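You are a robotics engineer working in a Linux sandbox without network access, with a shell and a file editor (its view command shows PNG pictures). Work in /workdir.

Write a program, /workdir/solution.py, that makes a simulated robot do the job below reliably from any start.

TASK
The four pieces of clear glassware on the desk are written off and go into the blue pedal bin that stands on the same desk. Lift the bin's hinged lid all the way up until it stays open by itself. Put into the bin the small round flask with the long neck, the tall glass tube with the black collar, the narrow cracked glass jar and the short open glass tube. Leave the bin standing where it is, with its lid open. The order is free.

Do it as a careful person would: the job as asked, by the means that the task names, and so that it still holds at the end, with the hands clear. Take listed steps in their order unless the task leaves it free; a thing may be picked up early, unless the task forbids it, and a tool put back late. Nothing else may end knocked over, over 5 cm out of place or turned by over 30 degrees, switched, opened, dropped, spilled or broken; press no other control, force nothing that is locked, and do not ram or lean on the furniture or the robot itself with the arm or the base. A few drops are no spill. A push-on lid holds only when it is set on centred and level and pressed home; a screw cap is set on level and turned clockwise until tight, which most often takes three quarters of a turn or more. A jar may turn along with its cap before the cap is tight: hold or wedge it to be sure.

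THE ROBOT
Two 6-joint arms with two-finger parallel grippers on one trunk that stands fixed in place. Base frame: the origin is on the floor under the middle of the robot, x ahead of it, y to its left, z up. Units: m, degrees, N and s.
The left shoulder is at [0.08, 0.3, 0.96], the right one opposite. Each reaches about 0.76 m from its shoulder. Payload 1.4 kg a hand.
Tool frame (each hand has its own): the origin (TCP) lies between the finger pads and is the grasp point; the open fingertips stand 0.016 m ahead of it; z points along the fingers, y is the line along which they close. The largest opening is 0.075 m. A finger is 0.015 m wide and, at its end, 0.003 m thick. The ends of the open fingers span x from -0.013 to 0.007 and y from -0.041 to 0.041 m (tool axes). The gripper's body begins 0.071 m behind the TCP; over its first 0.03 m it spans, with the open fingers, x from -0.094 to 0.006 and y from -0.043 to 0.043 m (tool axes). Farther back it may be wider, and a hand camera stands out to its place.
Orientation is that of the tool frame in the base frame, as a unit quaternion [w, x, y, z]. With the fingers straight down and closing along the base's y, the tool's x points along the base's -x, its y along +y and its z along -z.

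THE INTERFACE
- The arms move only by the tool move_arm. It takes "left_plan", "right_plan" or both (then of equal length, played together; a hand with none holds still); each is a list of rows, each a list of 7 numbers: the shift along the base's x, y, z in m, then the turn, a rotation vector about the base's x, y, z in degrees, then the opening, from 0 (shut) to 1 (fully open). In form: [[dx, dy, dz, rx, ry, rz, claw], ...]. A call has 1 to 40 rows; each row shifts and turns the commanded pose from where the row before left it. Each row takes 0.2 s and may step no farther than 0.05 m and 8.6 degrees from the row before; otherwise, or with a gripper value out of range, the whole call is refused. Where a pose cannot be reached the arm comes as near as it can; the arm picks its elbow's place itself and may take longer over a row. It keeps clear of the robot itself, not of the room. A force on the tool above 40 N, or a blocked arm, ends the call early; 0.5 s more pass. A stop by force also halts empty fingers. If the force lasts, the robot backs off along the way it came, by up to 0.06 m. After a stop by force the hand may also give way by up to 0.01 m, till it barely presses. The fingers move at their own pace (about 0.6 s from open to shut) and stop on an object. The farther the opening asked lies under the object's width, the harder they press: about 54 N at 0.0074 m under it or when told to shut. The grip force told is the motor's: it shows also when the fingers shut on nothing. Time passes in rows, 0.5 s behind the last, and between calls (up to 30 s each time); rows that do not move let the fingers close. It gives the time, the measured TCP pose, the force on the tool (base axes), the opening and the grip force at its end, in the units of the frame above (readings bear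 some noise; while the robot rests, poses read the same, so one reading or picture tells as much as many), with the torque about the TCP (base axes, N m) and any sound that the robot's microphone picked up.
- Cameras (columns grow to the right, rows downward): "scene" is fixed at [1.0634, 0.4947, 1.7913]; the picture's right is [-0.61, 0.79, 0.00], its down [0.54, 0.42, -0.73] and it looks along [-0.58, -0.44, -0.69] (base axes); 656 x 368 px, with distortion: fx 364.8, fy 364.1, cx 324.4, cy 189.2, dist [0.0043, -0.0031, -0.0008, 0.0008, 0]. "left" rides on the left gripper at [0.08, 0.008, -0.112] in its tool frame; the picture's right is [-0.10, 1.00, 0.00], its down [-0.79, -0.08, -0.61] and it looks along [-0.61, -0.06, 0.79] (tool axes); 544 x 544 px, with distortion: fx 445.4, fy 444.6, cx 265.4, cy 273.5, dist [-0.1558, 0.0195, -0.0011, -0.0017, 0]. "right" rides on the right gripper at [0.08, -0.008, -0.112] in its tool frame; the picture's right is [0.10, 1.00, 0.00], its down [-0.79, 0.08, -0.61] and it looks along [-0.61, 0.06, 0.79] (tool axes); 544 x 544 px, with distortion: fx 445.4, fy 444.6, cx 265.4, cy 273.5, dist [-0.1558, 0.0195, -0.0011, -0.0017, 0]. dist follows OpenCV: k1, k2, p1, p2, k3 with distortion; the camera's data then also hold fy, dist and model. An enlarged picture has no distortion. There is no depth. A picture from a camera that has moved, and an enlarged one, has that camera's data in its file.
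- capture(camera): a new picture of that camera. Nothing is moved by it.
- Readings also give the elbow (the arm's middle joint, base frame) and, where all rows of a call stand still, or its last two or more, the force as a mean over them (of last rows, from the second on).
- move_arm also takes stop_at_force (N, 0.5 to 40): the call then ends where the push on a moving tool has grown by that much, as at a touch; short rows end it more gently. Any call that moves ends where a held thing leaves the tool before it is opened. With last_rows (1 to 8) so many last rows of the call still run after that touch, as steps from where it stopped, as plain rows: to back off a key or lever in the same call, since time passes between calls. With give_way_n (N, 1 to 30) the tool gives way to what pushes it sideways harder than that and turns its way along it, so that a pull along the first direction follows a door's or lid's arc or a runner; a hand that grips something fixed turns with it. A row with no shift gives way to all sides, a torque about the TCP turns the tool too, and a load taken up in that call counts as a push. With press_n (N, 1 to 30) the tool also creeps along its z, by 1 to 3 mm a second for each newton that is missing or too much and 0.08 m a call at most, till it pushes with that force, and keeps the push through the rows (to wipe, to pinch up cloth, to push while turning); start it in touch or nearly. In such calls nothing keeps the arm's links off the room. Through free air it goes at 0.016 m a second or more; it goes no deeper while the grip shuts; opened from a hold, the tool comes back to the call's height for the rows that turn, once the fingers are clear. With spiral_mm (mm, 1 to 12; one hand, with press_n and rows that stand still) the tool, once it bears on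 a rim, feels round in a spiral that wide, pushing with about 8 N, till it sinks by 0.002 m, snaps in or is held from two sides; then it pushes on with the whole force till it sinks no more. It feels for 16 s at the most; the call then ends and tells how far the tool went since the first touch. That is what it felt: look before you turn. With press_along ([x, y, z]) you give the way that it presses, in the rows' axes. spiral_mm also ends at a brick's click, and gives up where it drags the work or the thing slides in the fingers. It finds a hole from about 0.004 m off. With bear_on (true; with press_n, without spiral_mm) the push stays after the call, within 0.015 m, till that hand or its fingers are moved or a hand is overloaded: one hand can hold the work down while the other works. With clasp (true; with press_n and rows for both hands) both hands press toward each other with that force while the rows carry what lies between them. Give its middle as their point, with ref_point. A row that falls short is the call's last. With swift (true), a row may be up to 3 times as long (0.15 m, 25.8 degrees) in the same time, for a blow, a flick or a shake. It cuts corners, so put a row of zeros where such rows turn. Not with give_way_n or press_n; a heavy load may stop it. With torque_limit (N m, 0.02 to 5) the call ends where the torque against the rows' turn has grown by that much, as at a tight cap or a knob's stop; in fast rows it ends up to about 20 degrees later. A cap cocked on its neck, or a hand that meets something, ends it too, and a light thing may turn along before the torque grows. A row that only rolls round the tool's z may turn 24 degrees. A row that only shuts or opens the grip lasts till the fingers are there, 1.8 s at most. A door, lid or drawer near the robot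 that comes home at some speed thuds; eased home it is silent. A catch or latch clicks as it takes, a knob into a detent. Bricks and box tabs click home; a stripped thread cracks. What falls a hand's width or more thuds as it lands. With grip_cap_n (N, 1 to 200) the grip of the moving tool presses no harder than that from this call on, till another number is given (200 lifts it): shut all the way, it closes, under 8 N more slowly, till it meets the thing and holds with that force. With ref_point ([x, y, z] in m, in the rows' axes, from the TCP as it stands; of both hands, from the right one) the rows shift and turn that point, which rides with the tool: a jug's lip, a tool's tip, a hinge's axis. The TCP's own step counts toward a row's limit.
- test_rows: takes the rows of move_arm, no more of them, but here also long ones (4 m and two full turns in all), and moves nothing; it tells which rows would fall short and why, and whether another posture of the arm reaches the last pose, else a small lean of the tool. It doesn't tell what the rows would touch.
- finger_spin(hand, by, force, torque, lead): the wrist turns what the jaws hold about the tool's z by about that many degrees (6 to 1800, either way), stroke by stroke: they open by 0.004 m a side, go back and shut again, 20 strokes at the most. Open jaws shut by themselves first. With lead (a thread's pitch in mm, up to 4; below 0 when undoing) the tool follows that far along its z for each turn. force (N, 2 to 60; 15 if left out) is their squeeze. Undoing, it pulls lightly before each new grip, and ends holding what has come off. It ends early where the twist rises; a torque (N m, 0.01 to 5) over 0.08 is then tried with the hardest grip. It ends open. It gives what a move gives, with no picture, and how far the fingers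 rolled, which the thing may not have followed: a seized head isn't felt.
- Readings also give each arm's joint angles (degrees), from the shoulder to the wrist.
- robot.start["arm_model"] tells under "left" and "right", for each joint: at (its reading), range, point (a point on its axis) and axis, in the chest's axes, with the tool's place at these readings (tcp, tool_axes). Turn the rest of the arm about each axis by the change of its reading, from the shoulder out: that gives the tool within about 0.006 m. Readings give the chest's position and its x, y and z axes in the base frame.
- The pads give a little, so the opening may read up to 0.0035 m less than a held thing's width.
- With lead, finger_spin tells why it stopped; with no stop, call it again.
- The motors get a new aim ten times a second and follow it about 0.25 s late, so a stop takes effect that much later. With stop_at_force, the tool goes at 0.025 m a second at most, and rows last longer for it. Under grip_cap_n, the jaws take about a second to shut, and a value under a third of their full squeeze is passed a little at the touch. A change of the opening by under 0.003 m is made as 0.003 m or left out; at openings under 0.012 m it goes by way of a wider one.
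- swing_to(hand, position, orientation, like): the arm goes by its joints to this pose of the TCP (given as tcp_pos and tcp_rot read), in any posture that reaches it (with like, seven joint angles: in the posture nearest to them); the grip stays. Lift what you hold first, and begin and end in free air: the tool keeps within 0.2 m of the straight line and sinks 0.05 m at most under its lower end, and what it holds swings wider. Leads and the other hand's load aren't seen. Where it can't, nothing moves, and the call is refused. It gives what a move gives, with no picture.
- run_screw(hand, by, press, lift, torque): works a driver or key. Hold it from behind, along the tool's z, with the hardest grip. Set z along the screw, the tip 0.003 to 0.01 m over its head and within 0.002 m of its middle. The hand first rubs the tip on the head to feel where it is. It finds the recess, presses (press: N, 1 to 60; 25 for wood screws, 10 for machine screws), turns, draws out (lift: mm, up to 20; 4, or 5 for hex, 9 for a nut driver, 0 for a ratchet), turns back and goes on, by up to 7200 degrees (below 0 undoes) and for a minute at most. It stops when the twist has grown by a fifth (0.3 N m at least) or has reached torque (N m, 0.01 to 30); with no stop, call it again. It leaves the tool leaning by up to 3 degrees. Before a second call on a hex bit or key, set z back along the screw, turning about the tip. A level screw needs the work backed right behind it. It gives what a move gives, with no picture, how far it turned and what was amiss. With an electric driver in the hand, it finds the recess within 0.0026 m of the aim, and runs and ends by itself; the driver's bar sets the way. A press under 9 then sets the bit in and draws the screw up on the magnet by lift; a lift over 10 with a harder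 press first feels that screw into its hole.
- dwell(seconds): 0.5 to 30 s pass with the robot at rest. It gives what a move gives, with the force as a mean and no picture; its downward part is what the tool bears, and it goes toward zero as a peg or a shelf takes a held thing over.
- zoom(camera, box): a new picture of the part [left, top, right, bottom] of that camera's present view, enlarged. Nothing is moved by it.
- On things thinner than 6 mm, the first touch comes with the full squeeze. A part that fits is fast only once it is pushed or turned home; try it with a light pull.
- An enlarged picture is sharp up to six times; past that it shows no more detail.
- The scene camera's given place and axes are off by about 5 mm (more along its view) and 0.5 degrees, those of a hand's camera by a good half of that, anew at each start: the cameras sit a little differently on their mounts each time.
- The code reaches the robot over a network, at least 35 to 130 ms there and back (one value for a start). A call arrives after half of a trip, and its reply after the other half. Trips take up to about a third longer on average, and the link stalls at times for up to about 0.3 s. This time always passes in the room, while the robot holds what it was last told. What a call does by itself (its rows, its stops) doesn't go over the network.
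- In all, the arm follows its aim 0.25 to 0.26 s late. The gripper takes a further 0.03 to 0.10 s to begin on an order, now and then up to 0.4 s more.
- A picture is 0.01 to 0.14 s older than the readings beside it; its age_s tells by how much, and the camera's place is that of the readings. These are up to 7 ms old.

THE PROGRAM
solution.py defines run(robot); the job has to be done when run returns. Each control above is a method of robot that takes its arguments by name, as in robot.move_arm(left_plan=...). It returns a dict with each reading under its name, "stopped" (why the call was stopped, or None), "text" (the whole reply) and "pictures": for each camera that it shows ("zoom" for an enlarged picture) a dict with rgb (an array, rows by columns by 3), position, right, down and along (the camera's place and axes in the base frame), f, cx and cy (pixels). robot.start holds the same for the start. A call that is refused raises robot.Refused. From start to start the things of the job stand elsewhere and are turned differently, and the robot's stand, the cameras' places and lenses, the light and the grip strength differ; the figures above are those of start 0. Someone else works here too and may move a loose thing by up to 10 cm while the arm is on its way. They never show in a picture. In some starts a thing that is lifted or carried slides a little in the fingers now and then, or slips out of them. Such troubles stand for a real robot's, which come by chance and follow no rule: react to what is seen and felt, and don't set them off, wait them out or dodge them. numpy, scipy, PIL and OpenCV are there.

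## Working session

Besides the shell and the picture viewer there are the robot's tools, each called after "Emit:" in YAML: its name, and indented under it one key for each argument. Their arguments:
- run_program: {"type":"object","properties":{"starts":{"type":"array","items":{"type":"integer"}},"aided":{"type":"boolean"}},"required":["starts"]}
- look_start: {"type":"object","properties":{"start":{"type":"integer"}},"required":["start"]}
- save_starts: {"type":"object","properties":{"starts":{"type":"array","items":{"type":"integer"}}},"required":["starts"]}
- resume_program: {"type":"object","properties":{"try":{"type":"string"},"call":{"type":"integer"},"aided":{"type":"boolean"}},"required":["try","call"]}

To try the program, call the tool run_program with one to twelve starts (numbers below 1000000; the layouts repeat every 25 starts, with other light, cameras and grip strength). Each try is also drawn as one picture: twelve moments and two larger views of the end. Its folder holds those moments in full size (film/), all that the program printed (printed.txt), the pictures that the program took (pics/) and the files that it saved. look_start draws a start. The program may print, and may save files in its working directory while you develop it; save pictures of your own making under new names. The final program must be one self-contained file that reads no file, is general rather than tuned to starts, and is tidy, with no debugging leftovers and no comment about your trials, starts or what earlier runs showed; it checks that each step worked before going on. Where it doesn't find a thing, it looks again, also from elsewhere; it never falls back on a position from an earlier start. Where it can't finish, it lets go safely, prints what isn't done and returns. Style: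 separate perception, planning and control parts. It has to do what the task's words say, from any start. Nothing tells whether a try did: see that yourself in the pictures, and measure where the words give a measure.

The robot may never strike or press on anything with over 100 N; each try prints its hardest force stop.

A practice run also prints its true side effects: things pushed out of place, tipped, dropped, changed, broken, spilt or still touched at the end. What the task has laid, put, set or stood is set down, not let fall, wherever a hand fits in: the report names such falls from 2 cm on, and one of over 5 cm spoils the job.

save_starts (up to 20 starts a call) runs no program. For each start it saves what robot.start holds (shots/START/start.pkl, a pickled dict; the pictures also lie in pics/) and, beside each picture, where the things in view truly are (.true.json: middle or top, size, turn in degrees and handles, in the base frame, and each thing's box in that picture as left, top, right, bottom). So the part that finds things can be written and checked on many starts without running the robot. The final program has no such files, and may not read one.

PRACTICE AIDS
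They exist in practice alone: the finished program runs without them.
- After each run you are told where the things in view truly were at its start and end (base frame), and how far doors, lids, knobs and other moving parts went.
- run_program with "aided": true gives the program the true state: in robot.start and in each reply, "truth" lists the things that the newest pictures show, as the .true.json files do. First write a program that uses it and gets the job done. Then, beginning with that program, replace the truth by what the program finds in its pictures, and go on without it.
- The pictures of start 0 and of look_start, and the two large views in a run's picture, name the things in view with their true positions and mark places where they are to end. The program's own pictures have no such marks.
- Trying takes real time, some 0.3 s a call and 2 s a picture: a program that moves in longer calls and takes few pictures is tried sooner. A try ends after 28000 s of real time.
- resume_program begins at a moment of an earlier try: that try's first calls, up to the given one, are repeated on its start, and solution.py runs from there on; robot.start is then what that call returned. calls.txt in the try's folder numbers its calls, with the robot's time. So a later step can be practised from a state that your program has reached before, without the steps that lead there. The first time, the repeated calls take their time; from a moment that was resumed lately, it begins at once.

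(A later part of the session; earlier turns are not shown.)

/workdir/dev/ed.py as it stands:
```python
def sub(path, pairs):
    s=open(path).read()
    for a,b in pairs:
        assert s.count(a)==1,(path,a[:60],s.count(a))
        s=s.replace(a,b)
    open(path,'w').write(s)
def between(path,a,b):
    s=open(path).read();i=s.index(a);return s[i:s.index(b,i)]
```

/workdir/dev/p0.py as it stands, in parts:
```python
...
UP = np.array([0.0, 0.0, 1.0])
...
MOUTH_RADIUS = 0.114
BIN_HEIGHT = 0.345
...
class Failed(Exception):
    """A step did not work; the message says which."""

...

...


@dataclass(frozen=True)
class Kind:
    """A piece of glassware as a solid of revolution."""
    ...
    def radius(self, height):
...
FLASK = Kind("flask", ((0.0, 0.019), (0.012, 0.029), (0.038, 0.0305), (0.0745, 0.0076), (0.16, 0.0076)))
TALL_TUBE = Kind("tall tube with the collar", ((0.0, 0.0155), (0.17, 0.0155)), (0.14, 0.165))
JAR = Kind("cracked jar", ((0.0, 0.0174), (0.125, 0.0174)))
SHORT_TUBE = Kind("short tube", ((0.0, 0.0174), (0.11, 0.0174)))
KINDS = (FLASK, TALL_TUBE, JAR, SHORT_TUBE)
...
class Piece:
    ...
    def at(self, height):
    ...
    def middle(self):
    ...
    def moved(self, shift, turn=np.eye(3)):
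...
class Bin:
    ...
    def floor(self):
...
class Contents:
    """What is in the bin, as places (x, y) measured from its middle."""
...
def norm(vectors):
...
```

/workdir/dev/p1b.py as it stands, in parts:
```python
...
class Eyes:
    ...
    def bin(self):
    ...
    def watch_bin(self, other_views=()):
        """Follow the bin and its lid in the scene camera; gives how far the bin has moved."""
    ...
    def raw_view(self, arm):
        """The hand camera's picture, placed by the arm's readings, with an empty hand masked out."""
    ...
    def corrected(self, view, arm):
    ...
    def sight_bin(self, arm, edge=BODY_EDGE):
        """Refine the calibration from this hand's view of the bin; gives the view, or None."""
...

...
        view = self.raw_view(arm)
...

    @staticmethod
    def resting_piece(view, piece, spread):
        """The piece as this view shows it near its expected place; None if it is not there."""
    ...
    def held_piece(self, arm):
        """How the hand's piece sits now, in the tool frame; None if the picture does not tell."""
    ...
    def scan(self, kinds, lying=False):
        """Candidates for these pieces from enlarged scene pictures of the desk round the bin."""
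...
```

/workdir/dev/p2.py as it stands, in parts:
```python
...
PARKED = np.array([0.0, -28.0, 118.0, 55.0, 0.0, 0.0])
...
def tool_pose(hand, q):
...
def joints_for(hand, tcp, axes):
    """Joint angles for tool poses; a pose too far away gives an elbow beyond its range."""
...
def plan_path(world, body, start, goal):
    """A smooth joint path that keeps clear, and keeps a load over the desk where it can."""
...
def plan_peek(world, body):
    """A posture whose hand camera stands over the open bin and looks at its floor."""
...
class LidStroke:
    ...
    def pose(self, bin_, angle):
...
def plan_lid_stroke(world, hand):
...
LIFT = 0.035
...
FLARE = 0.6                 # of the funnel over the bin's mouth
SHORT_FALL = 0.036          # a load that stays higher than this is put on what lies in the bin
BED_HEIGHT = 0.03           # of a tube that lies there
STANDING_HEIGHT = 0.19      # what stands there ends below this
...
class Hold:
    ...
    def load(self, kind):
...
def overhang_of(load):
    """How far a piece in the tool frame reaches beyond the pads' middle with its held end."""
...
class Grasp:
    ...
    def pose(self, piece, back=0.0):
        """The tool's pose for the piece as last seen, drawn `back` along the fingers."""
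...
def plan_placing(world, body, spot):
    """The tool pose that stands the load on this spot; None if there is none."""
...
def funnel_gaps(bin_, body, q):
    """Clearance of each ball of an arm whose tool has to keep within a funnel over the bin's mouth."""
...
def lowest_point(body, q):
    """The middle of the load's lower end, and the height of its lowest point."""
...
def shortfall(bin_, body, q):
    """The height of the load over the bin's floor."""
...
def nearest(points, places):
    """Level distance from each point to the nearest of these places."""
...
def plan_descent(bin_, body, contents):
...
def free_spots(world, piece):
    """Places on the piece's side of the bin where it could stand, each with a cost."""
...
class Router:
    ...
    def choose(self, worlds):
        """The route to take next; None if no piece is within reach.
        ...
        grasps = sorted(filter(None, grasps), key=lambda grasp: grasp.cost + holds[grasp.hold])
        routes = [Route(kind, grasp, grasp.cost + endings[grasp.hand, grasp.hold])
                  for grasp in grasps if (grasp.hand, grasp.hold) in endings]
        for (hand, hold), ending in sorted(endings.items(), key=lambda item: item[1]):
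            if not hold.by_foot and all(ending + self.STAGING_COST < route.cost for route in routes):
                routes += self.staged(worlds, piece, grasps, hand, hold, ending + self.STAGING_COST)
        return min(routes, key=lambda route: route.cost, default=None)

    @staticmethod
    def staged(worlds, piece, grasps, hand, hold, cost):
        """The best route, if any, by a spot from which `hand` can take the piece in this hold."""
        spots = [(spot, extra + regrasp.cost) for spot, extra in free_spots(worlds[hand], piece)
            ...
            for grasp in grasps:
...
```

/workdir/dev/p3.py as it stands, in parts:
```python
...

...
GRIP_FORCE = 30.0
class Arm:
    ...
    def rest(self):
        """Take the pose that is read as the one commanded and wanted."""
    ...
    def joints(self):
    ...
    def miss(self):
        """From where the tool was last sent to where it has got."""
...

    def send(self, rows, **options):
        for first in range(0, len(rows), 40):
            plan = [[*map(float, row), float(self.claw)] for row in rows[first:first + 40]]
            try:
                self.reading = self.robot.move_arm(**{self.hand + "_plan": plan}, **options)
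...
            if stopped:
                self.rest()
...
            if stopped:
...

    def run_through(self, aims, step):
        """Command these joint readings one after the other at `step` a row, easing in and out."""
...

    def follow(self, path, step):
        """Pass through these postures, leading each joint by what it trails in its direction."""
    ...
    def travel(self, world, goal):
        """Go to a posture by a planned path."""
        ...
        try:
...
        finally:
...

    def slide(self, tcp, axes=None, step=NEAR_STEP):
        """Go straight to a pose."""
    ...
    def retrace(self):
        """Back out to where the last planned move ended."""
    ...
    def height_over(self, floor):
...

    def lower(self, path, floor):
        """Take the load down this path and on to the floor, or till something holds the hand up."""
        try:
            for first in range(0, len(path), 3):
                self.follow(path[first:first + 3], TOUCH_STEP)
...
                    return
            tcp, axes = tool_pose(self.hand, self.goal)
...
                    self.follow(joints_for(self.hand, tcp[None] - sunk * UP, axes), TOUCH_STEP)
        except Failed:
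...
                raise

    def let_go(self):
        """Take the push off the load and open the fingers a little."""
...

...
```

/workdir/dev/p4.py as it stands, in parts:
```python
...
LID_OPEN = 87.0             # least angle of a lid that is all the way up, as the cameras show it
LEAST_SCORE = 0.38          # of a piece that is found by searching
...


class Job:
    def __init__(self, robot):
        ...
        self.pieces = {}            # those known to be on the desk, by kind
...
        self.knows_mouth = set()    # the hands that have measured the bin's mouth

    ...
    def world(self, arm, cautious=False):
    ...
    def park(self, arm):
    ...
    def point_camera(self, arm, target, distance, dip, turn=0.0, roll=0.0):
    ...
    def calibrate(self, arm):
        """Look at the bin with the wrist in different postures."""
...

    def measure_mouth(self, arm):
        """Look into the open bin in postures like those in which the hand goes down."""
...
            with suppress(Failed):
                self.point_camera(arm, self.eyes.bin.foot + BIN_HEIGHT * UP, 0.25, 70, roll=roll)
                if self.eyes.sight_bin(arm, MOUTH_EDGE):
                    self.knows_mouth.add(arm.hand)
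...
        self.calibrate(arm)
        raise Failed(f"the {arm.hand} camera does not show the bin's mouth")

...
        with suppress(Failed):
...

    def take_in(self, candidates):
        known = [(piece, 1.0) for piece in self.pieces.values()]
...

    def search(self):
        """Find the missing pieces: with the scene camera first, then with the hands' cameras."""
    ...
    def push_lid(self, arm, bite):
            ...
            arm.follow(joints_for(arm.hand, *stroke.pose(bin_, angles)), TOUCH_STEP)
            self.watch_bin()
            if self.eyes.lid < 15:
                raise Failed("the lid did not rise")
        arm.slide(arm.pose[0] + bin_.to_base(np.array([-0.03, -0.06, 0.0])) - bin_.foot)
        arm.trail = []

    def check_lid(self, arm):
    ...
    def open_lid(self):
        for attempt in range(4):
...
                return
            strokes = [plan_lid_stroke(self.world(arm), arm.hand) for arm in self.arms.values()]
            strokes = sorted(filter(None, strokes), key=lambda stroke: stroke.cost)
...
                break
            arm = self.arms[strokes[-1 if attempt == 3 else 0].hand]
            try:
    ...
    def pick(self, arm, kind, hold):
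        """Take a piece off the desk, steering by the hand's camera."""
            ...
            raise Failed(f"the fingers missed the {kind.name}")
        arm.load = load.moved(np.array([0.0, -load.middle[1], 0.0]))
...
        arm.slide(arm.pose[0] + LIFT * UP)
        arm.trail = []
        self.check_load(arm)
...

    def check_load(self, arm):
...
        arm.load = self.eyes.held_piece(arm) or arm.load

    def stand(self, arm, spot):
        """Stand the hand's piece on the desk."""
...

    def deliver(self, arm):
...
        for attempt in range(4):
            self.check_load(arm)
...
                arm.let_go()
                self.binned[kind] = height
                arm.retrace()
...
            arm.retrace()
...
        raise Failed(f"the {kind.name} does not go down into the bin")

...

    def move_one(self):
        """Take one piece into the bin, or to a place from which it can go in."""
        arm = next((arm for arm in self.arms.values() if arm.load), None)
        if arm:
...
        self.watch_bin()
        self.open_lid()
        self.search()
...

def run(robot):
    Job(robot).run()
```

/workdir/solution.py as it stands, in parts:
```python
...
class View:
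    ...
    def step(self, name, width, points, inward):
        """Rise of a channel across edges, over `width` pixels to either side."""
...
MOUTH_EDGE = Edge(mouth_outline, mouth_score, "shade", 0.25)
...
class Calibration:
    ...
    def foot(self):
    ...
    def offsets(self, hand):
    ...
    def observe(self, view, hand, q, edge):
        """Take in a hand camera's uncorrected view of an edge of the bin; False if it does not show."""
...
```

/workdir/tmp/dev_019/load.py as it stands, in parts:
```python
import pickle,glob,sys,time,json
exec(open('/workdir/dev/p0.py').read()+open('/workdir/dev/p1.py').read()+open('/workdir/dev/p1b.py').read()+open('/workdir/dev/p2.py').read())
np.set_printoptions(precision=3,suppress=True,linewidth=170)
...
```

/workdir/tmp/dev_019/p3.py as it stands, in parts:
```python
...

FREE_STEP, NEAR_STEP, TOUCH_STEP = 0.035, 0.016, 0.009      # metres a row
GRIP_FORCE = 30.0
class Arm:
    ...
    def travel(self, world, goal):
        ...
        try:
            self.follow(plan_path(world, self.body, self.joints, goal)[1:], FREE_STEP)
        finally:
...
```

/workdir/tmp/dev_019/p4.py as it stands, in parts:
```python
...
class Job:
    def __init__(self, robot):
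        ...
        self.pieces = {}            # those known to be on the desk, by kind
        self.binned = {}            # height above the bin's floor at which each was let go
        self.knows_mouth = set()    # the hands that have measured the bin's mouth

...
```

```bash
cd /workdir && python3 - <<'E'
exec(open('dev/ed.py').read())
sub('dev/p2.py',[('SHORT_FALL = 0.03           #','SHORT_FALL = 0.036          #')])
sub('dev/p0.py',[('''@dataclass(frozen=True)
class Kind:''','''class Slipped(Failed):
    """A piece has left the fingers."""

    def __init__(self, piece):
        super().__init__(f"the {piece.kind.name} has slipped out")
        self.piece = piece


@dataclass(frozen=True)
class Kind:''')])
p='dev/p3.py'
sub(p,[('''FREE_STEP, NEAR_STEP, TOUCH_STEP = 0.035, 0.016, 0.009      # metres a row''',
'''FREE_STEP, CARRY_STEP, NEAR_STEP, TOUCH_STEP = 0.044, 0.034, 0.018, 0.009       # metres a row'''),
(between(p,'    def send(','    def run_through'),'''    def send(self, rows, **options):
        for first in range(0, len(rows), 40):
            plan = [[*map(float, row), float(self.claw)] for row in rows[first:first + 40]]
            try:
                self.reading = self.robot.move_arm(**{self.hand + "_plan": plan}, **options)
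            except self.robot.Refused as refusal:
                raise Failed(f"a move of the {self.hand} arm was refused: {refusal}") from refusal
            stopped = self.reading["stopped"]
            if stopped:
                self.rest()
            if self.load and ("left the tool" in (stopped or "") or self.opening < self.load.kind.radius(1.0)):
                piece, self.load = self.load.moved(*self.pose), None
                raise Slipped(piece)
            if stopped:
                raise Failed(f"the {self.hand} arm stopped: {stopped}")

'''),
('''            self.follow(plan_path(world, self.body, self.joints, goal)[1:], FREE_STEP)''',
'''            self.follow(plan_path(world, self.body, self.joints, goal)[1:], CARRY_STEP if self.load else FREE_STEP)'''),
(between(p,'    def lower(','    def let_go'),'''    def lower(self, path, floor):
        """Take the load down this path and on to the floor, or till something holds the hand up."""
        try:
            for first in range(0, len(path), 3):
                self.follow(path[first:first + 3], TOUCH_STEP)
                if self.miss[2] > 0.013:
                    return
            tcp, axes = tool_pose(self.hand, self.goal)
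            for sunk in (0.005, 0.01, 0.015, 0.02):
                if self.height_over(floor) > -0.002 and self.miss[2] < 0.008:
                    self.follow(joints_for(self.hand, tcp[None] - sunk * UP, axes), TOUCH_STEP)
        except Failed:
            if self.load is None:
                raise

'''),
])
p='dev/p4.py'
sub(p,[('''        self.binned = {}            # height above the bin's floor at which each was let go
''','''        self.binned = {}            # how far over the bin's floor each of the others left the hand
        self.contents = Contents()
        self.origin = None          # where the piece in hand was taken
'''),
(between(p,'    def measure_mouth','    def take_in'),'''    def measure_mouth(self, arm):
        """Look into the open bin in postures like those in which the hand goes down."""
        for roll in (45, -45, -100, 100):
            with suppress(Failed):
                self.point_camera(arm, self.eyes.bin.foot + BIN_HEIGHT * UP, 0.25, 70, roll=roll)
                if self.eyes.sight_bin(arm, MOUTH_EDGE):
                    self.knows_mouth.add(arm.hand)
                    return self.peek(arm)
        self.calibrate(arm)
        raise Failed(f"the {arm.hand} camera does not show the bin's mouth")

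    def peek(self, arm):
        """See what lies in the bin."""
        with suppress(Failed):
            arm.travel(self.world(arm), plan_peek(self.world(arm), arm.body))
            self.contents = self.eyes.contents(arm)

'''),
('''        arm.load = load.moved(np.array([0.0, -load.middle[1], 0.0]))
        del self.pieces[kind]
        arm.slide(arm.pose[0] + LIFT * UP)
        arm.trail = []
        self.check_load(arm)
''','''        arm.load = load.moved(np.array([0.0, -load.middle[1], 0.0]))
        self.origin = self.pieces.pop(kind)
        arm.slide(arm.pose[0] + LIFT * UP)
        arm.trail = []
        self.check_load(arm)
        if overhang_of(arm.load) < LEAST_OVERHANG and self.origin.upright:
            self.stand(arm, self.origin)
            raise Failed(f"the {kind.name} has slid to the fingers' ends")
'''),
(between(p,'    def check_load','    def stand'),'''    def check_load(self, arm):
        """Measure how the piece sits in the hand."""
        arm.load = self.eyes.held_piece(arm) or arm.load

'''),
(between(p,'    def deliver','def run(robot)'),'''    def deliver(self, arm):
        """Set the hand's piece down in the bin, at another site if something there holds it up."""
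        kind, bin_ = arm.load.kind, self.eyes.bin
        arm.travel(self.world(arm), plan_descent(bin_, arm.body, self.contents)[0])
        for attempt in range(4):
            self.check_load(arm)
            path = plan_descent(bin_, arm.body, self.contents)
            heights = shortfall(bin_, arm.body, path)
            clear = max(np.sum(heights > STANDING_HEIGHT), 2)
            arm.travel(self.world(arm), path[0])
            arm.follow(path[1:clear], NEAR_STEP)
            arm.lower(path[clear:], bin_.floor[2])
            height = shortfall(bin_, arm.body, arm.joints)
            if height < max(heights[-1] + 0.015, 0.045) + 0.012 * attempt:
                arm.let_go()
                self.binned[kind] = height
                arm.retrace()
                return self.peek(arm)
            site = (lowest_point(arm.body, arm.joints)[0] - bin_.foot)[:2]
            self.contents = replace(self.contents, blocked=(*self.contents.blocked, site))
            arm.retrace()
        self.put_back(arm)
        raise Failed(f"the {kind.name} does not go down into the bin")

    def put_back(self, arm):
        """Stand the hand's piece where it was taken, or on a free spot near by."""
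        origin = Piece(arm.load.kind, np.array([*self.origin.middle[:2], self.eyes.bin.foot[2]]))
        spots = sorted(free_spots(self.world(arm), origin), key=lambda pair: pair[1])
        for spot in [origin, *(spot for spot, _ in spots)]:
            if arm.load and plan_placing(self.world(arm), arm.body, spot):
                self.stand(arm, spot)

    def move_one(self):
        """Take one piece into the bin, or to a place from which it can go in."""
        arm = next((arm for arm in self.arms.values() if arm.load), None)
        if arm:
            return self.deliver(arm) if arm.hand in self.knows_mouth else self.put_back(arm)
        self.watch_bin()
        self.open_lid()
        self.search()
        route = self.router.choose({hand: self.world(arm) for hand, arm in self.arms.items()})
        if route is None:
            self.pieces.clear()
            raise Failed("no piece is found within reach")
        arm = self.arms[route.grasp.hand]
        if route.spot is None and arm.hand not in self.knows_mouth:
            self.measure_mouth(arm)
        self.pick(arm, route.kind, route.grasp.hold)
        if route.spot:
            self.stand(arm, route.spot)
        else:
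            self.deliver(arm)

    # The whole job

    def prepare(self):
        for arm in self.arms.values():
            arm.follow(np.linspace(arm.joints, PARKED, 30), FREE_STEP)
            arm.trail = []
        self.watch_bin()
        self.take_in(self.eyes.scan(KINDS))
        for arm in self.arms.values():
            self.calibrate(arm)
        self.search()

    def attempt(self, step, *arguments):
        """Run a step, and tell whether it worked."""
        try:
            step(*arguments)
            return True
        except Failed as trouble:
            print("Trouble:", trouble)
            if isinstance(trouble, Slipped) and norm((trouble.piece.middle - self.eyes.bin.foot)[:2]) < MOUTH_RADIUS:
                self.binned[trouble.piece.kind] = trouble.piece.foot[2] - self.eyes.bin.floor[2]
            return False

    def run(self):
        if not any(self.attempt(self.prepare) for _ in range(3)):
            return print("Not done: the bin was not found, and nothing was touched.")
        for _ in range(16):
            if len(self.binned) < len(KINDS):
                self.attempt(self.move_one)
                for arm in self.arms.values():
                    self.attempt(self.park, arm)
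        for arm in self.arms.values():
            if arm.load:
                self.attempt(self.put_back, arm)
            self.attempt(self.park, arm)
        self.attempt(self.watch_bin)
        self.attempt(self.open_lid)
        self.report()

    def report(self):
        for kind in KINDS:
            if kind in self.binned:
                print(f"The {kind.name} left the hand {1000 * max(self.binned[kind], 0):.0f} mm over the bin's floor.")
            else:
                print(f"Not done: the {kind.name} is not in the bin.")
        print("The lid stands open." if self.eyes.lid >= LID_OPEN else "Not done: the lid is not all the way up.")


'''),
('''LEAST_SCORE = 0.38          # of a piece that is found by searching
''','''LEAST_SCORE = 0.38          # of a piece that is found by searching
LEAST_OVERHANG = -0.001     # of a piece that is safe to carry
'''),
('''        for attempt in range(4):
            strokes = [plan_lid_stroke(self.world(arm), arm.hand) for arm in self.arms.values()]
            strokes = sorted(filter(None, strokes), key=lambda stroke: stroke.cost)
            if self.eyes.lid >= LID_OPEN or not strokes:
                return
''','''        for attempt in range(4):
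            if self.eyes.lid >= LID_OPEN:
                return
            strokes = [plan_lid_stroke(self.world(arm), arm.hand) for arm in self.arms.values()]
            strokes = sorted(filter(None, strokes), key=lambda stroke: stroke.cost)
            if not strokes:
                break
'''),
('''                self.watch_bin()
            self.park(arm)

''','''                self.watch_bin()
            self.park(arm)
        if self.eyes.lid < LID_OPEN:
            raise Failed("the lid does not open")

'''),
])
sub('dev/p1b.py',[('''    @staticmethod
    def resting_piece''','''    def contents(self, arm):
        """What this hand's camera shows in the bin, with the calibration refined by the mouth's edge."""
        view = self.raw_view(arm)
        self.calibration.observe(view, arm.hand, arm.read_joints, MOUTH_EDGE)
        return see_contents(self.corrected(view, arm), self.bin)

    @staticmethod
    def resting_piece''')])
E
cat > dev/x.py <<'E'


import pickle,time as _t
np.set_printoptions(precision=3,suppress=True,linewidth=170)
NAMES={FLASK:'volumetric flask',TALL_TUBE:'viscometer tube',JAR:'cracked jar',SHORT_TUBE:'corrosion tube'}
LOG=[];TR={};G={};TM={};MOVES=[]
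def mm(v): return (np.asarray(v)*1000).round().astype(int).tolist()
def keep(tag,v,**kw):
    LOG.append(dict(tag=tag,view={**v.__dict__,'channels':{},'rgb':cv2.imencode('.jpg',v.rgb.astype(np.uint8),[1,96])[1]},**kw))
class Spy:
    def __init__(s,r): s.r=r;s.start=r.start;s.n=0;s.Refused=r.Refused
    def __getattr__(s,k):
        def f(**kw):
            t0=_t.time();o=getattr(s.r,k)(**kw);s.n+=1;TM[k]=TM.get(k,0)+_t.time()-t0;G['T']=o.get('time_s',G.get('T'))
            for t in o.get('truth') or (): TR[t['name']]=t
            if o.get('heard'): print('   heard',o['heard'],'call',s.n)
            if o.get('stopped'): print('   STOP',o['stopped'][:90],'call',s.n)
            return o
        return f
def wrap(cls,name,after=None,before=None):
    f=getattr(cls,name)
    def g(self,*a,**k):
        if before: before(self,*a,**k)
        r=f(self,*a,**k)
        if after: after(self,r,*a,**k)
        return r
    setattr(cls,name,g)
def true_mid(kind):
    t=TR.get(NAMES[kind]);return np.array(t['centre']) if t else np.full(3,0.)
_fp=fit_piece;QUIET=[0]
def fit_piece(view,guess,shifts,tilts,pivot):
    seen,score=_fp(view,guess,shifts,tilts,pivot)
    if not QUIET[0]:
        keep('fit',view,guess=(guess.kind.name,guess.foot,guess.axis),fit=(seen.foot,seen.axis),score=score);L=guess.kind.length
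        print('   fit#%d'%(len(LOG)-1),guess.kind.name[:5],'sc %.2f'%score,'moved',mm(seen.at(L)-guess.at(L)),'tilt %.1f'%np.degrees(norm(seen.axis-guess.axis)),'err',mm(seen.middle-true_mid(guess.kind)) if TR else '')
    return seen,score
_fs=find_pieces
def find_pieces(*a):
    QUIET[0]=1;r=_fs(*a);QUIET[0]=0;return r
_sc=see_contents
def see_contents(view,b):
    keep('peek',view,foot=b.foot);c=_sc(view,b);print('   peek#%d'%(len(LOG)-1),len(c.glass),len(c.bed));return c
wrap(Calibration,'observe',lambda s,r,v,hand,q,edge:print('   bin',hand[0],edge.channel,r,s.offsets(hand).round(1),mm(s.foot)))
wrap(Eyes,'watch_bin',lambda s,r,*a:print('   watch moved %d lid %.0f head %.0f'%(r*1e3,s.lid,s.heading),*( (mm(TR['broken glass bin']['centre'][:2]),TR.get('broken glass bin lid',{}).get('now')) if TR else ())))
wrap(Job,'take_in',lambda s,r,c:print('   found',[(p.kind.name[:2],round(float(x),2)) for p,x in sorted(c,key=lambda p:-p[1])[:6]],'missing',[k.name[:2] for k in s.missing]))
def _snap():
    j=G['job'];e=j.eyes
    pk=lambda p:p and (p.kind.name,p.foot,p.axis)
    LOG.append(dict(tag='state',call=G['spy'].n,mounts=e.mounts,mean=e.calibration.mean,cov=e.calibration.covariance,scene_foot=e.scene_foot,heading=e.heading,lid=e.lid,pieces=[pk(p) for p in j.pieces.values()],binned={k.name:h for k,h in j.binned.items()},contents=j.contents.__dict__,knows=set(j.knows_mouth),arms={h:(a.command,a.goal,a.friction,a.sag,a.claw) for h,a in j.arms.items()}))
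wrap(Router,'choose',lambda s,r,w:r and (_snap(),print('ROUTE',r.kind.name,r.grasp.hand,r.grasp.hold.slant,r.grasp.hold.overhang,r.spot and r.spot.foot,'call',G['spy'].n,'T %.0f'%G['T'])))
wrap(Job,'push_lid',before=lambda s,arm,b:print('LID',arm.hand,'call',G['spy'].n,'T %.0f'%G['T']))
wrap(Arm,'slide',lambda s,r,tcp,*a,**k:print('      slide err',mm(s.miss)))
wrap(Arm,'run_through',lambda s,r,aims,step:MOVES.append(dict(hand=s.hand,call=G['spy'].n,aims=aims[[0,len(aims)//2,max(len(aims)-3,0),max(len(aims)-2,0),-1]],read=s.read_joints,goal=s.goal,joints=s.joints,step=step,load=s.load is not None,force=s.reading[s.hand+'_force'])))
wrap(Arm,'set_opening',lambda s,r,o,**k:o==0 and print('   shut',s.opening,s.reading[s.hand+'_grasp_force']))
wrap(Job,'check_load',lambda s,r,arm:print('   load open %.1f'%(arm.opening*1e3),'over %.0f'%(overhang_of(arm.load)*1e3),'slant %.0f'%np.degrees(np.arctan2(-arm.load.axis[0],-arm.load.axis[2]))))
def _low(s,r,path,floor):
    j=G['job'];g=funnel_gaps(j.eyes.bin,s.body,s.joints);k=np.argsort(g)[:3];kind=s.load.kind;site=lowest_point(s.body,s.joints)[0]-j.eyes.bin.foot
    if TR: s.robot.capture(camera=s.hand)
    print('   LOW',kind.name[:5],'h %d plan %d'%(s.height_over(floor)*1e3,(lowest_point(s.body,path[-1])[1]-floor)*1e3),'miss',mm(s.miss),*(('gap',k,mm(g[k]),'site',mm(site[:2]),'glass %d bed %d'%(1e3*nearest(site,j.contents.glass),1e3*nearest(site,j.contents.bed)),'q',s.joints.round()) if g.min()>-.05 else ()),'F',s.reading[s.hand+'_force'],'err',mm(s.load.moved(*s.pose).middle-true_mid(kind)) if TR else '','tilt %.0f'%np.degrees(np.arccos(abs((s.pose[1]@s.load.axis)[2]))))
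wrap(Arm,'lower',_low)
def run(robot):
    G['t0']=_t.time();G['spy']=Spy(robot);G['job']=Job(G['spy'])
    try: G['job'].run()
    finally: pickle.dump(LOG,open('log.pkl','wb'));pickle.dump(MOVES,open('moves.pkl','wb'));print('calls',G['spy'].n,{k:round(v) for k,v in TM.items()},'T %.0f'%G['T'],'cpu %.0f'%_t.process_time(),'t %.0f'%(_t.time()-G['t0']))
E
./mk x; python3 -m pyflakes solution.py 2>&1 | head
```

```text
2014 solution.py
python3.13: No module named pyflakes
```

Emit:
run_program:
  starts: [60,53,54,61]

```text
start 60: the program ran to its end; ended at 725 s after 327 calls; force stops 0; side effects: corrosion tube was dropped, not set down; cracked jar was let fall 5 cm into its place; corrosion tube was let fall 6 cm into its place; picture: runs/020_start60/film.png
truly, at the start (base frame, m): broken glass bin lid middle [0.64, 0.049, 1.093], turned to -0.0 degrees (shut 0.0, open 94.0); cracked jar middle [0.556, 0.319, 0.792], turned -75.0 degrees; broken glass bin middle [0.64, 0.05, 0.902], turned 0.0 degrees; volumetric flask middle [0.539, -0.282, 0.81], turned 9.0 degrees; corrosion tube middle [0.702, 0.293, 0.785], turned -53.0 degrees; viscometer tube middle [0.715, -0.275, 0.815], turned 21.0 degrees; broken glass bin pedal middle [0.64, -0.1, 0.769], turned to -0.0 degrees (shut 0.0, open 6.0)
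truly, at the end (base frame, m): broken glass bin lid middle [0.696, 0.231, 1.204], turned to 94.0 degrees (shut 0.0, open 94.0); cracked jar middle [0.692, 0.08, 0.816], turned -74.0 degrees; broken glass bin middle [0.632, 0.098, 0.902], turned -26.0 degrees; volumetric flask middle [0.539, -0.282, 0.81], turned 9.0 degrees; corrosion tube middle [0.654, 0.032, 0.809], turned -55.0 degrees; viscometer tube middle [0.801, -0.261, 0.745], turned -38.0 degrees; broken glass bin pedal middle [0.566, -0.037, 0.769], turned to -0.0 degrees (shut 0.0, open 6.0)
truly, parts that move: broken glass bin lid turns from 0 (shut) to 94 (open) degrees: -0 at the start, -0 to 94 on the way, 94 at the end; broken glass bin pedal turns from 0 (shut) to 6 (open) degrees: -0 at the start, -0 to -0 on the way, -0 at the end
t#71 short sc 0.27 moved [-2, 10, 13] tilt 3.6 err 
   fit#72 short sc 0.15 moved [2, 4, 6] tilt 0.7 err 
   fit#73 short sc 0.11 moved [1, -3, -2] tilt 1.6 err 
   load open 32.4 over 1 slant 54
   LOW short h 69 plan 56 miss [12, 9, 13] gap [22 31 55] [-6, 0, 5] site [63, 15] glass 0 bed 0 q [-22.  78.   2.  54. -26. -44.] F [7.8, -1.9, 3.6] err  tilt 18
   bin l shade False [ 0.8  0.5 -0.2  0.7  1.8  6.5] [635, 53, 730]
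   peek#74 492 65
Trouble: the left arm did not arrive
   watch moved 48 lid 94 head 1
ROUTE flask left 75.0 0.007 None call 205 T 471
   STOP stopped in row 18 (left hand): the arm was blocked; the commanded pose is now the measured call 211
Trouble: the left arm did not arrive
Trouble: the left arm did not arrive
   watch moved 0 lid 94 head 1
ROUTE flask left 75.0 0.007 None call 218 T 502
Trouble: the left arm did not arrive
Trouble: the left arm did not arrive
   watch moved 0 lid 94 head 1
ROUTE flask left 75.0 0.007 None call 230 T 528
Trouble: the left arm did not arrive
Trouble: the left arm did not arrive
   watch moved 0 lid 94 head 1
ROUTE flask left 75.0 0.007 None call 242 T 552
Trouble: the left arm did not arrive
Trouble: the left arm did not arrive
   watch moved 0 lid 94 head 1
ROUTE flask left 75.0 0.007 None call 254 T 577
Trouble: the left arm did not arrive
Trouble: the left arm did not arrive
   watch moved 0 lid 94 head 1
ROUTE flask left 75.0 0.007 None call 266 T 602
Trouble: the left arm did not arrive
Trouble: the left arm did not arrive
   watch moved 0 lid 94 head 1
ROUTE flask left 75.0 0.007 None call 278 T 627
Trouble: the left arm did not arrive
Trouble: the left arm did not arrive
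   watch moved 0 lid 94 head 1
ROUTE flask left 75.0 0.007 None call 290 T 654
Trouble: the left arm did not arrive
Trouble: the left arm did not arrive
   watch moved 0 lid 94 head 1
ROUTE flask left 75.0 0.007 None call 302 T 679
Trouble: the left arm did not arrive
Trouble: the left arm did not arrive
   watch moved 0 lid 94 head 1
ROUTE flask left 75.0 0.007 None call 314 T 700
Trouble: the left arm did not arrive
Trouble: the left arm did not arrive
Trouble: the left arm did not arrive
   watch moved 0 lid 94 head 1
Not done: the flask is not in the bin.
Not done: the tall tube with the collar is not in the bin.
The cracked jar left the hand 51 mm over the bin's floor.
The short tube left the hand 70 mm over the bin's floor.
The lid stands open.
calls 327 {'move_arm': 1507, 'capture': 86, 'zoom': 10} T 725 cpu 257 t 1860

start 53: the program ran to its end; ended at 329 s after 151 calls; force stops 1, the hardest at 100 N; side effects: cracked jar is still touched; visc tube was dropped, not set down; viscometer tube was let fall 8 cm into its place; picture: runs/020_start53/film.png
truly, at the start (base frame, m): broken glass bin lid middle [0.59, -0.001, 1.093], turned to -0.0 degrees (shut 0.0, open 94.0); cracked jar middle [0.5, 0.214, 0.792], turned -137.0 degrees; broken glass bin middle [0.59, 0.0, 0.902], turned 0.0 degrees; volumetric flask middle [0.503, -0.203, 0.81], turned 109.0 degrees; corrosion tube middle [0.74, 0.316, 0.785], turned 114.0 degrees; viscometer tube middle [0.571, -0.352, 0.815], turned -51.0 degrees; broken glass bin pedal middle [0.59, -0.15, 0.769], turned to -0.0 degrees (shut 0.0, open 6.0)
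truly, at the end (base frame, m): broken glass bin lid middle [0.625, 0.148, 1.204], turned to 94.0 degrees (shut 0.0, open 94.0); cracked jar middle [0.695, 0.004, 0.947], turned -110.0 degrees; broken glass bin middle [0.624, 0.001, 0.902], turned -1.0 degrees; volumetric flask middle [0.503, -0.203, 0.81], turned 109.0 degrees; corrosion tube middle [0.74, 0.316, 0.785], turned 114.0 degrees; broken glass bin pedal middle [0.622, -0.149, 0.769], turned to -0.0 degrees (shut 0.0, open 6.0)
truly, parts that move: broken glass bin lid turns from 0 (shut) to 94 (open) degrees: -0 at the start, -0 to 94 on the way, 94 at the end; broken glass bin pedal turns from 0 (shut) to 6 (open) degrees: -0 at the start, -0 to -0 on the way, -0 at the end
d [-1, 4, 6] tilt 2.3 err 
   fit#24 crack sc 0.38 moved [4, -5, -10] tilt 0.3 err 
   load open 34.7 over 7 slant 46
Trouble: the left arm did not arrive
Trouble: the left arm did not arrive
Trouble: the right arm did not arrive
Trouble: the left arm did not arrive
Trouble: the left arm did not arrive
Trouble: the right arm did not arrive
Trouble: the left arm did not arrive
Trouble: the left arm did not arrive
Trouble: the right arm did not arrive
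Trouble: the left arm did not arrive
Trouble: the left arm did not arrive
Trouble: the right arm did not arrive
Trouble: the left arm did not arrive
Trouble: the left arm did not arrive
Trouble: the right arm did not arrive
Trouble: the left arm did not arrive
Trouble: the left arm did not arrive
Trouble: the right arm did not arrive
Trouble: the left arm did not arrive
Trouble: the left arm did not arrive
Trouble: the right arm did not arrive
Trouble: the left arm did not arrive
Trouble: the left arm did not arrive
Trouble: the right arm did not arrive
Trouble: the left arm did not arrive
Trouble: the left arm did not arrive
Trouble: the right arm did not arrive
Trouble: the left arm did not arrive
Trouble: the left arm did not arrive
Trouble: the right arm did not arrive
Trouble: the left arm did not arrive
Trouble: the left arm did not arrive
Trouble: the right arm did not arrive
Trouble: the left arm did not arrive
Trouble: the left arm did not arrive
Trouble: the right arm did not arrive
Trouble: the left arm did not arrive
Trouble: the left arm did not arrive
Trouble: the right arm did not arrive
Trouble: the left arm did not arrive
Trouble: the left arm did not arrive
Trouble: the right arm did not arrive
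Trouble: the left arm did not arrive
Trouble: the left arm did not arrive
Trouble: the right arm did not arrive
Trouble: the left arm did not arrive
   STOP stopped in row 3 (left hand): the force on the tool passed its limit at 100 N (the reading call 149
Trouble: the left arm stopped: stopped in row 3 (left hand): the force on the tool passed its limit at 100 N (the readings are from after the stop); the commanded pose is now the measured one
Trouble: the right arm did not arrive
   watch moved 32 lid 94 head 0
Not done: the flask is not in the bin.
The tall tube with the collar left the hand 12 mm over the bin's floor.
Not done: the cracked jar is not in the bin.
Not done: the short tube is not in the bin.
The lid stands open.
calls 151 {'move_arm': 655, 'capture': 40, 'zoom': 9} T 329 cpu 127 t 832

start 54: the program ran to its end; ended at 517 s after 230 calls; force stops 1, the hardest at 101 N; side effects: visc tube was dropped, not set down; corrosion tube was let fall 2 cm into its place; viscometer tube was let fall 11 cm into its place; picture: runs/020_start54/film.png
truly, at the start (base frame, m): broken glass bin lid middle [0.59, 0.049, 1.093], turned to -0.0 degrees (shut 0.0, open 94.0); cracked jar middle [0.514, 0.344, 0.792], turned -144.0 degrees; broken glass bin middle [0.59, 0.05, 0.902], turned 0.0 degrees; volumetric flask middle [0.518, -0.141, 0.81], turned -5.0 degrees; corrosion tube middle [0.63, 0.284, 0.785], turned 66.0 degrees; viscometer tube middle [0.529, -0.306, 0.815], turned 105.0 degrees
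truly, at the end (base frame, m): broken glass bin lid middle [0.572, 0.202, 1.204], turned to 94.0 degrees (shut 0.0, open 94.0); cracked jar middle [0.537, 0.072, 0.772], turned -95.0 degrees; broken glass bin middle [0.563, 0.054, 0.902], turned -3.0 degrees; volumetric flask middle [0.516, 0.02, 0.834], turned -79.0 degrees; corrosion tube middle [0.603, 0.015, 0.809], turned -24.0 degrees; viscometer tube middle [0.559, 0.031, 0.793], turned -35.0 degrees; broken glass bin pedal middle [0.554, -0.095, 0.769], turned to -0.0 degrees (shut 0.0, open 6.0)
truly, parts that move: broken glass bin lid turns from 0 (shut) to 94 (open) degrees: -0 at the start, -0 to 94 on the way, 94 at the end; broken glass bin pedal turns from 0 (shut) to 6 (open) degrees: -0 at the start, -0 to -0 on the way, -0 at the end
hut 0.0297 27.8
      slide err [-1, 0, -4]
   fit#55 tall  sc 0.32 moved [-1, -1, -4] tilt 1.6 err 
   fit#56 tall  sc 0.38 moved [-1, -1, 2] tilt 0.8 err 
   fit#57 tall  sc 0.37 moved [-1, 0, 8] tilt 1.4 err 
   fit#58 tall  sc 0.30 moved [-2, 0, 1] tilt 0.6 err 
   fit#59 tall  sc 0.30 moved [-1, -1, -16] tilt 1.3 err 
   load open 29.7 over -3 slant 31
   fit#60 tall  sc 0.39 moved [0, 0, 8] tilt 0.3 err 
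   fit#61 tall  sc 0.37 moved [-1, 0, 7] tilt 1.2 err 
   fit#62 tall  sc 0.38 moved [-1, 0, 0] tilt 1.3 err 
   fit#63 tall  sc 0.30 moved [0, 0, 10] tilt 0.6 err 
   fit#64 tall  sc 0.39 moved [-1, 0, -4] tilt 0.3 err 
   load open 29.7 over 4 slant 31
   LOW tall  h -4 plan -1 miss [-2, -2, -2] F [4.5, 0.6, 1.1] err  tilt 1
      slide err [1, 0, 0]
Trouble: the tall tube with the collar has slid to the fingers' ends
   watch moved 1 lid 94 head -3
ROUTE tall tube with the collar right 10.0 0.018 None call 198 T 442
   fit#66 tall  sc 0.39 moved [-5, 2, -7] tilt 0.7 err 
   fit#67 tall  sc 0.42 moved [4, 2, 3] tilt 1.5 err 
      slide err [2, 2, 2]
   fit#68 tall  sc 0.47 moved [1, 1, -1] tilt 0.1 err 
      slide err [1, -1, 1]
   fit#69 tall  sc 0.46 moved [0, -1, 0] tilt 0.0 err 
   shut 0.0294 28.3
      slide err [-1, 1, -2]
   fit#70 tall  sc 0.38 moved [1, 0, 1] tilt 0.7 err 
   fit#71 tall  sc 0.38 moved [1, 0, 13] tilt 0.7 err 
   fit#72 tall  sc 0.18 moved [-1, 0, -4] tilt 0.3 err 
   fit#73 tall  sc 0.20 moved [-1, 0, 5] tilt 0.4 err 
   fit#74 tall  sc 0.38 moved [0, 0, -11] tilt 0.7 err 
   load open 29.4 over 17 slant 11
   fit#75 tall  sc 0.24 moved [-2, 0, -1] tilt 0.2 err 
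   fit#76 tall  sc 0.24 moved [-9, -6, 6] tilt 0.2 err 
   fit#77 tall  sc 0.27 moved [7, -6, -4] tilt 4.7 err 
   fit#78 tall  sc 0.36 moved [2, -7, -2] tilt 2.6 err 
   fit#79 tall  sc 0.25 moved [6, 7, -8] tilt 0.3 err 
   load open 29.4 over -18 slant 8
   LOW tall  h 35 plan -8 miss [-6, 7, 28] gap [44 43 45] [-9, 0, 2] site [65, 89] glass 65 bed 80 q [ 33.  63.  19.  70.  -0. 113.] F [0.2, 1.5, 5.9] err  tilt 32
   bin r shade True [-0.2  0.7  0.4  0.3  1.4 -4.1] [560, 51, 729]
   peek#80 1012 588
   watch moved 0 lid 94 head -3
The flask left the hand 8 mm over the bin's floor.
The tall tube with the collar left the hand 36 mm over the bin's floor.
The cracked jar left the hand 2 mm over the bin's floor.
The short tube left the hand 29 mm over the bin's floor.
The lid stands open.
calls 230 {'move_arm': 898, 'capture': 84, 'zoom': 9} T 517 cpu 97 t 1090

start 61: the program ran to its end; ended at 519 s after 268 calls; force stops 0; side effects: none; picture: runs/020_start61/film.png
truly, at the start (base frame, m): broken glass bin lid middle [0.59, -0.151, 1.093], turned to -0.0 degrees (shut 0.0, open 94.0); cracked jar middle [0.596, 0.021, 0.792], turned 83.0 degrees; broken glass bin middle [0.59, -0.15, 0.902], turned 0.0 degrees; volumetric flask middle [0.56, -0.519, 0.81], turned -42.0 degrees; corrosion tube middle [0.578, 0.214, 0.785], turned -116.0 degrees; viscometer tube middle [0.644, -0.481, 0.815], turned -45.0 degrees; broken glass bin pedal middle [0.59, -0.3, 0.769], turned to -0.0 degrees (shut 0.0, open 6.0)
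truly, at the end (base frame, m): broken glass bin lid middle [0.59, -0.001, 1.204], turned to 94.0 degrees (shut 0.0, open 94.0); cracked jar middle [0.571, -0.087, 0.816], turned -180.0 degrees; broken glass bin middle [0.589, -0.149, 0.902], turned 0.0 degrees; corrosion tube middle [0.593, -0.208, 0.772], turned -165.0 degrees; broken glass bin pedal middle [0.588, -0.299, 0.769], turned to -0.0 degrees (shut 0.0, open 6.0)
truly, parts that move: broken glass bin lid turns from 0 (shut) to 94 (open) degrees: -0 at the start, -0 to 94 on the way, 94 at the end; broken glass bin pedal turns from 0 (shut) to 6 (open) degrees: -0 at the start, -0 to -0 on the way, -0 at the end
 err [3, 2, 12]
   fit#72 crack sc 0.61 moved [0, 0, 0] tilt 0.2 err 
      slide err [2, 2, 12]
   shut 0.0328 27.6
      slide err [1, -1, -3]
   fit#73 crack sc 0.40 moved [0, -1, 9] tilt 0.7 err 
   fit#74 crack sc 0.41 moved [0, -1, 6] tilt 0.5 err 
   fit#75 crack sc 0.40 moved [0, -1, 18] tilt 0.3 err 
   fit#76 crack sc 0.43 moved [0, -1, 14] tilt 0.4 err 
   fit#77 crack sc 0.36 moved [0, -1, 0] tilt 1.2 err 
   load open 32.8 over -28 slant 46
   fit#78 crack sc 0.42 moved [0, 0, 16] tilt 0.1 err 
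   fit#79 crack sc 0.43 moved [0, 0, 13] tilt 0.2 err 
   fit#80 crack sc 0.42 moved [0, 0, 14] tilt 1.0 err 
   fit#81 crack sc 0.42 moved [0, 0, 17] tilt 0.2 err 
   fit#82 crack sc 0.45 moved [0, 0, 4] tilt 0.3 err 
   load open 32.8 over -11 slant 47
   LOW crack h 8 plan 3 miss [1, 0, 10] F [-2.7, -3.5, -0.2] err  tilt 1
      slide err [1, 1, 2]
Trouble: the cracked jar has slid to the fingers' ends
   watch moved 1 lid 94 head 0
ROUTE cracked jar right 45.0 0.007 None call 228 T 440
   fit#84 crack sc 0.57 moved [3, 3, 0] tilt 0.8 err 
   fit#85 crack sc 0.58 moved [2, -2, 0] tilt 0.1 err 
      slide err [0, 1, 6]
   fit#86 crack sc 0.60 moved [0, 0, 0] tilt 0.2 err 
      slide err [1, 1, 6]
   fit#87 crack sc 0.57 moved [0, -1, 0] tilt 0.4 err 
      slide err [2, 2, 5]
   fit#88 crack sc 0.58 moved [0, 1, 0] tilt 0.2 err 
      slide err [0, 1, 4]
   fit#89 crack sc 0.56 moved [-1, 1, 0] tilt 0.0 err 
   shut 0.0338 27.3
      slide err [-1, -1, -3]
   fit#90 crack sc 0.63 moved [1, 0, 1] tilt 0.6 err 
   load open 33.8 over 4 slant 45
   fit#91 crack sc 0.29 moved [-1, 2, 2] tilt 0.6 err 
   fit#92 crack sc 0.29 moved [-9, 2, 11] tilt 0.6 err 
   fit#93 crack sc 0.14 moved [-2, 1, 3] tilt 0.8 err 
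   fit#94 crack sc 0.14 moved [-10, 2, 12] tilt 0.8 err 
   fit#95 crack sc 0.29 moved [7, 1, -6] tilt 0.6 err 
   load open 33.4 over 4 slant 45
   LOW crack h 1 plan 9 miss [5, -1, 12] gap [62 61 63] [0, 2, 6] site [-15, 62] glass 30 bed 42 q [ 15.  59.  44.  54. -35. -48.] F [-0.1, 0.0, 3.0] err  tilt 5
   bin r shade True [-0.5  0.5 -0.3 -0.1 -0.9  1.8] [590, -150, 729]
   peek#96 995 274
   watch moved 1 lid 94 head 0
The flask left the hand 9 mm over the bin's floor.
The tall tube with the collar left the hand 3 mm over the bin's floor.
The cracked jar left the hand 2 mm over the bin's floor.
The short tube left the hand 25 mm over the bin's floor.
The lid stands open.
calls 268 {'move_arm': 936, 'capture': 94, 'zoom': 9} T 519 cpu 99 t 1141
```

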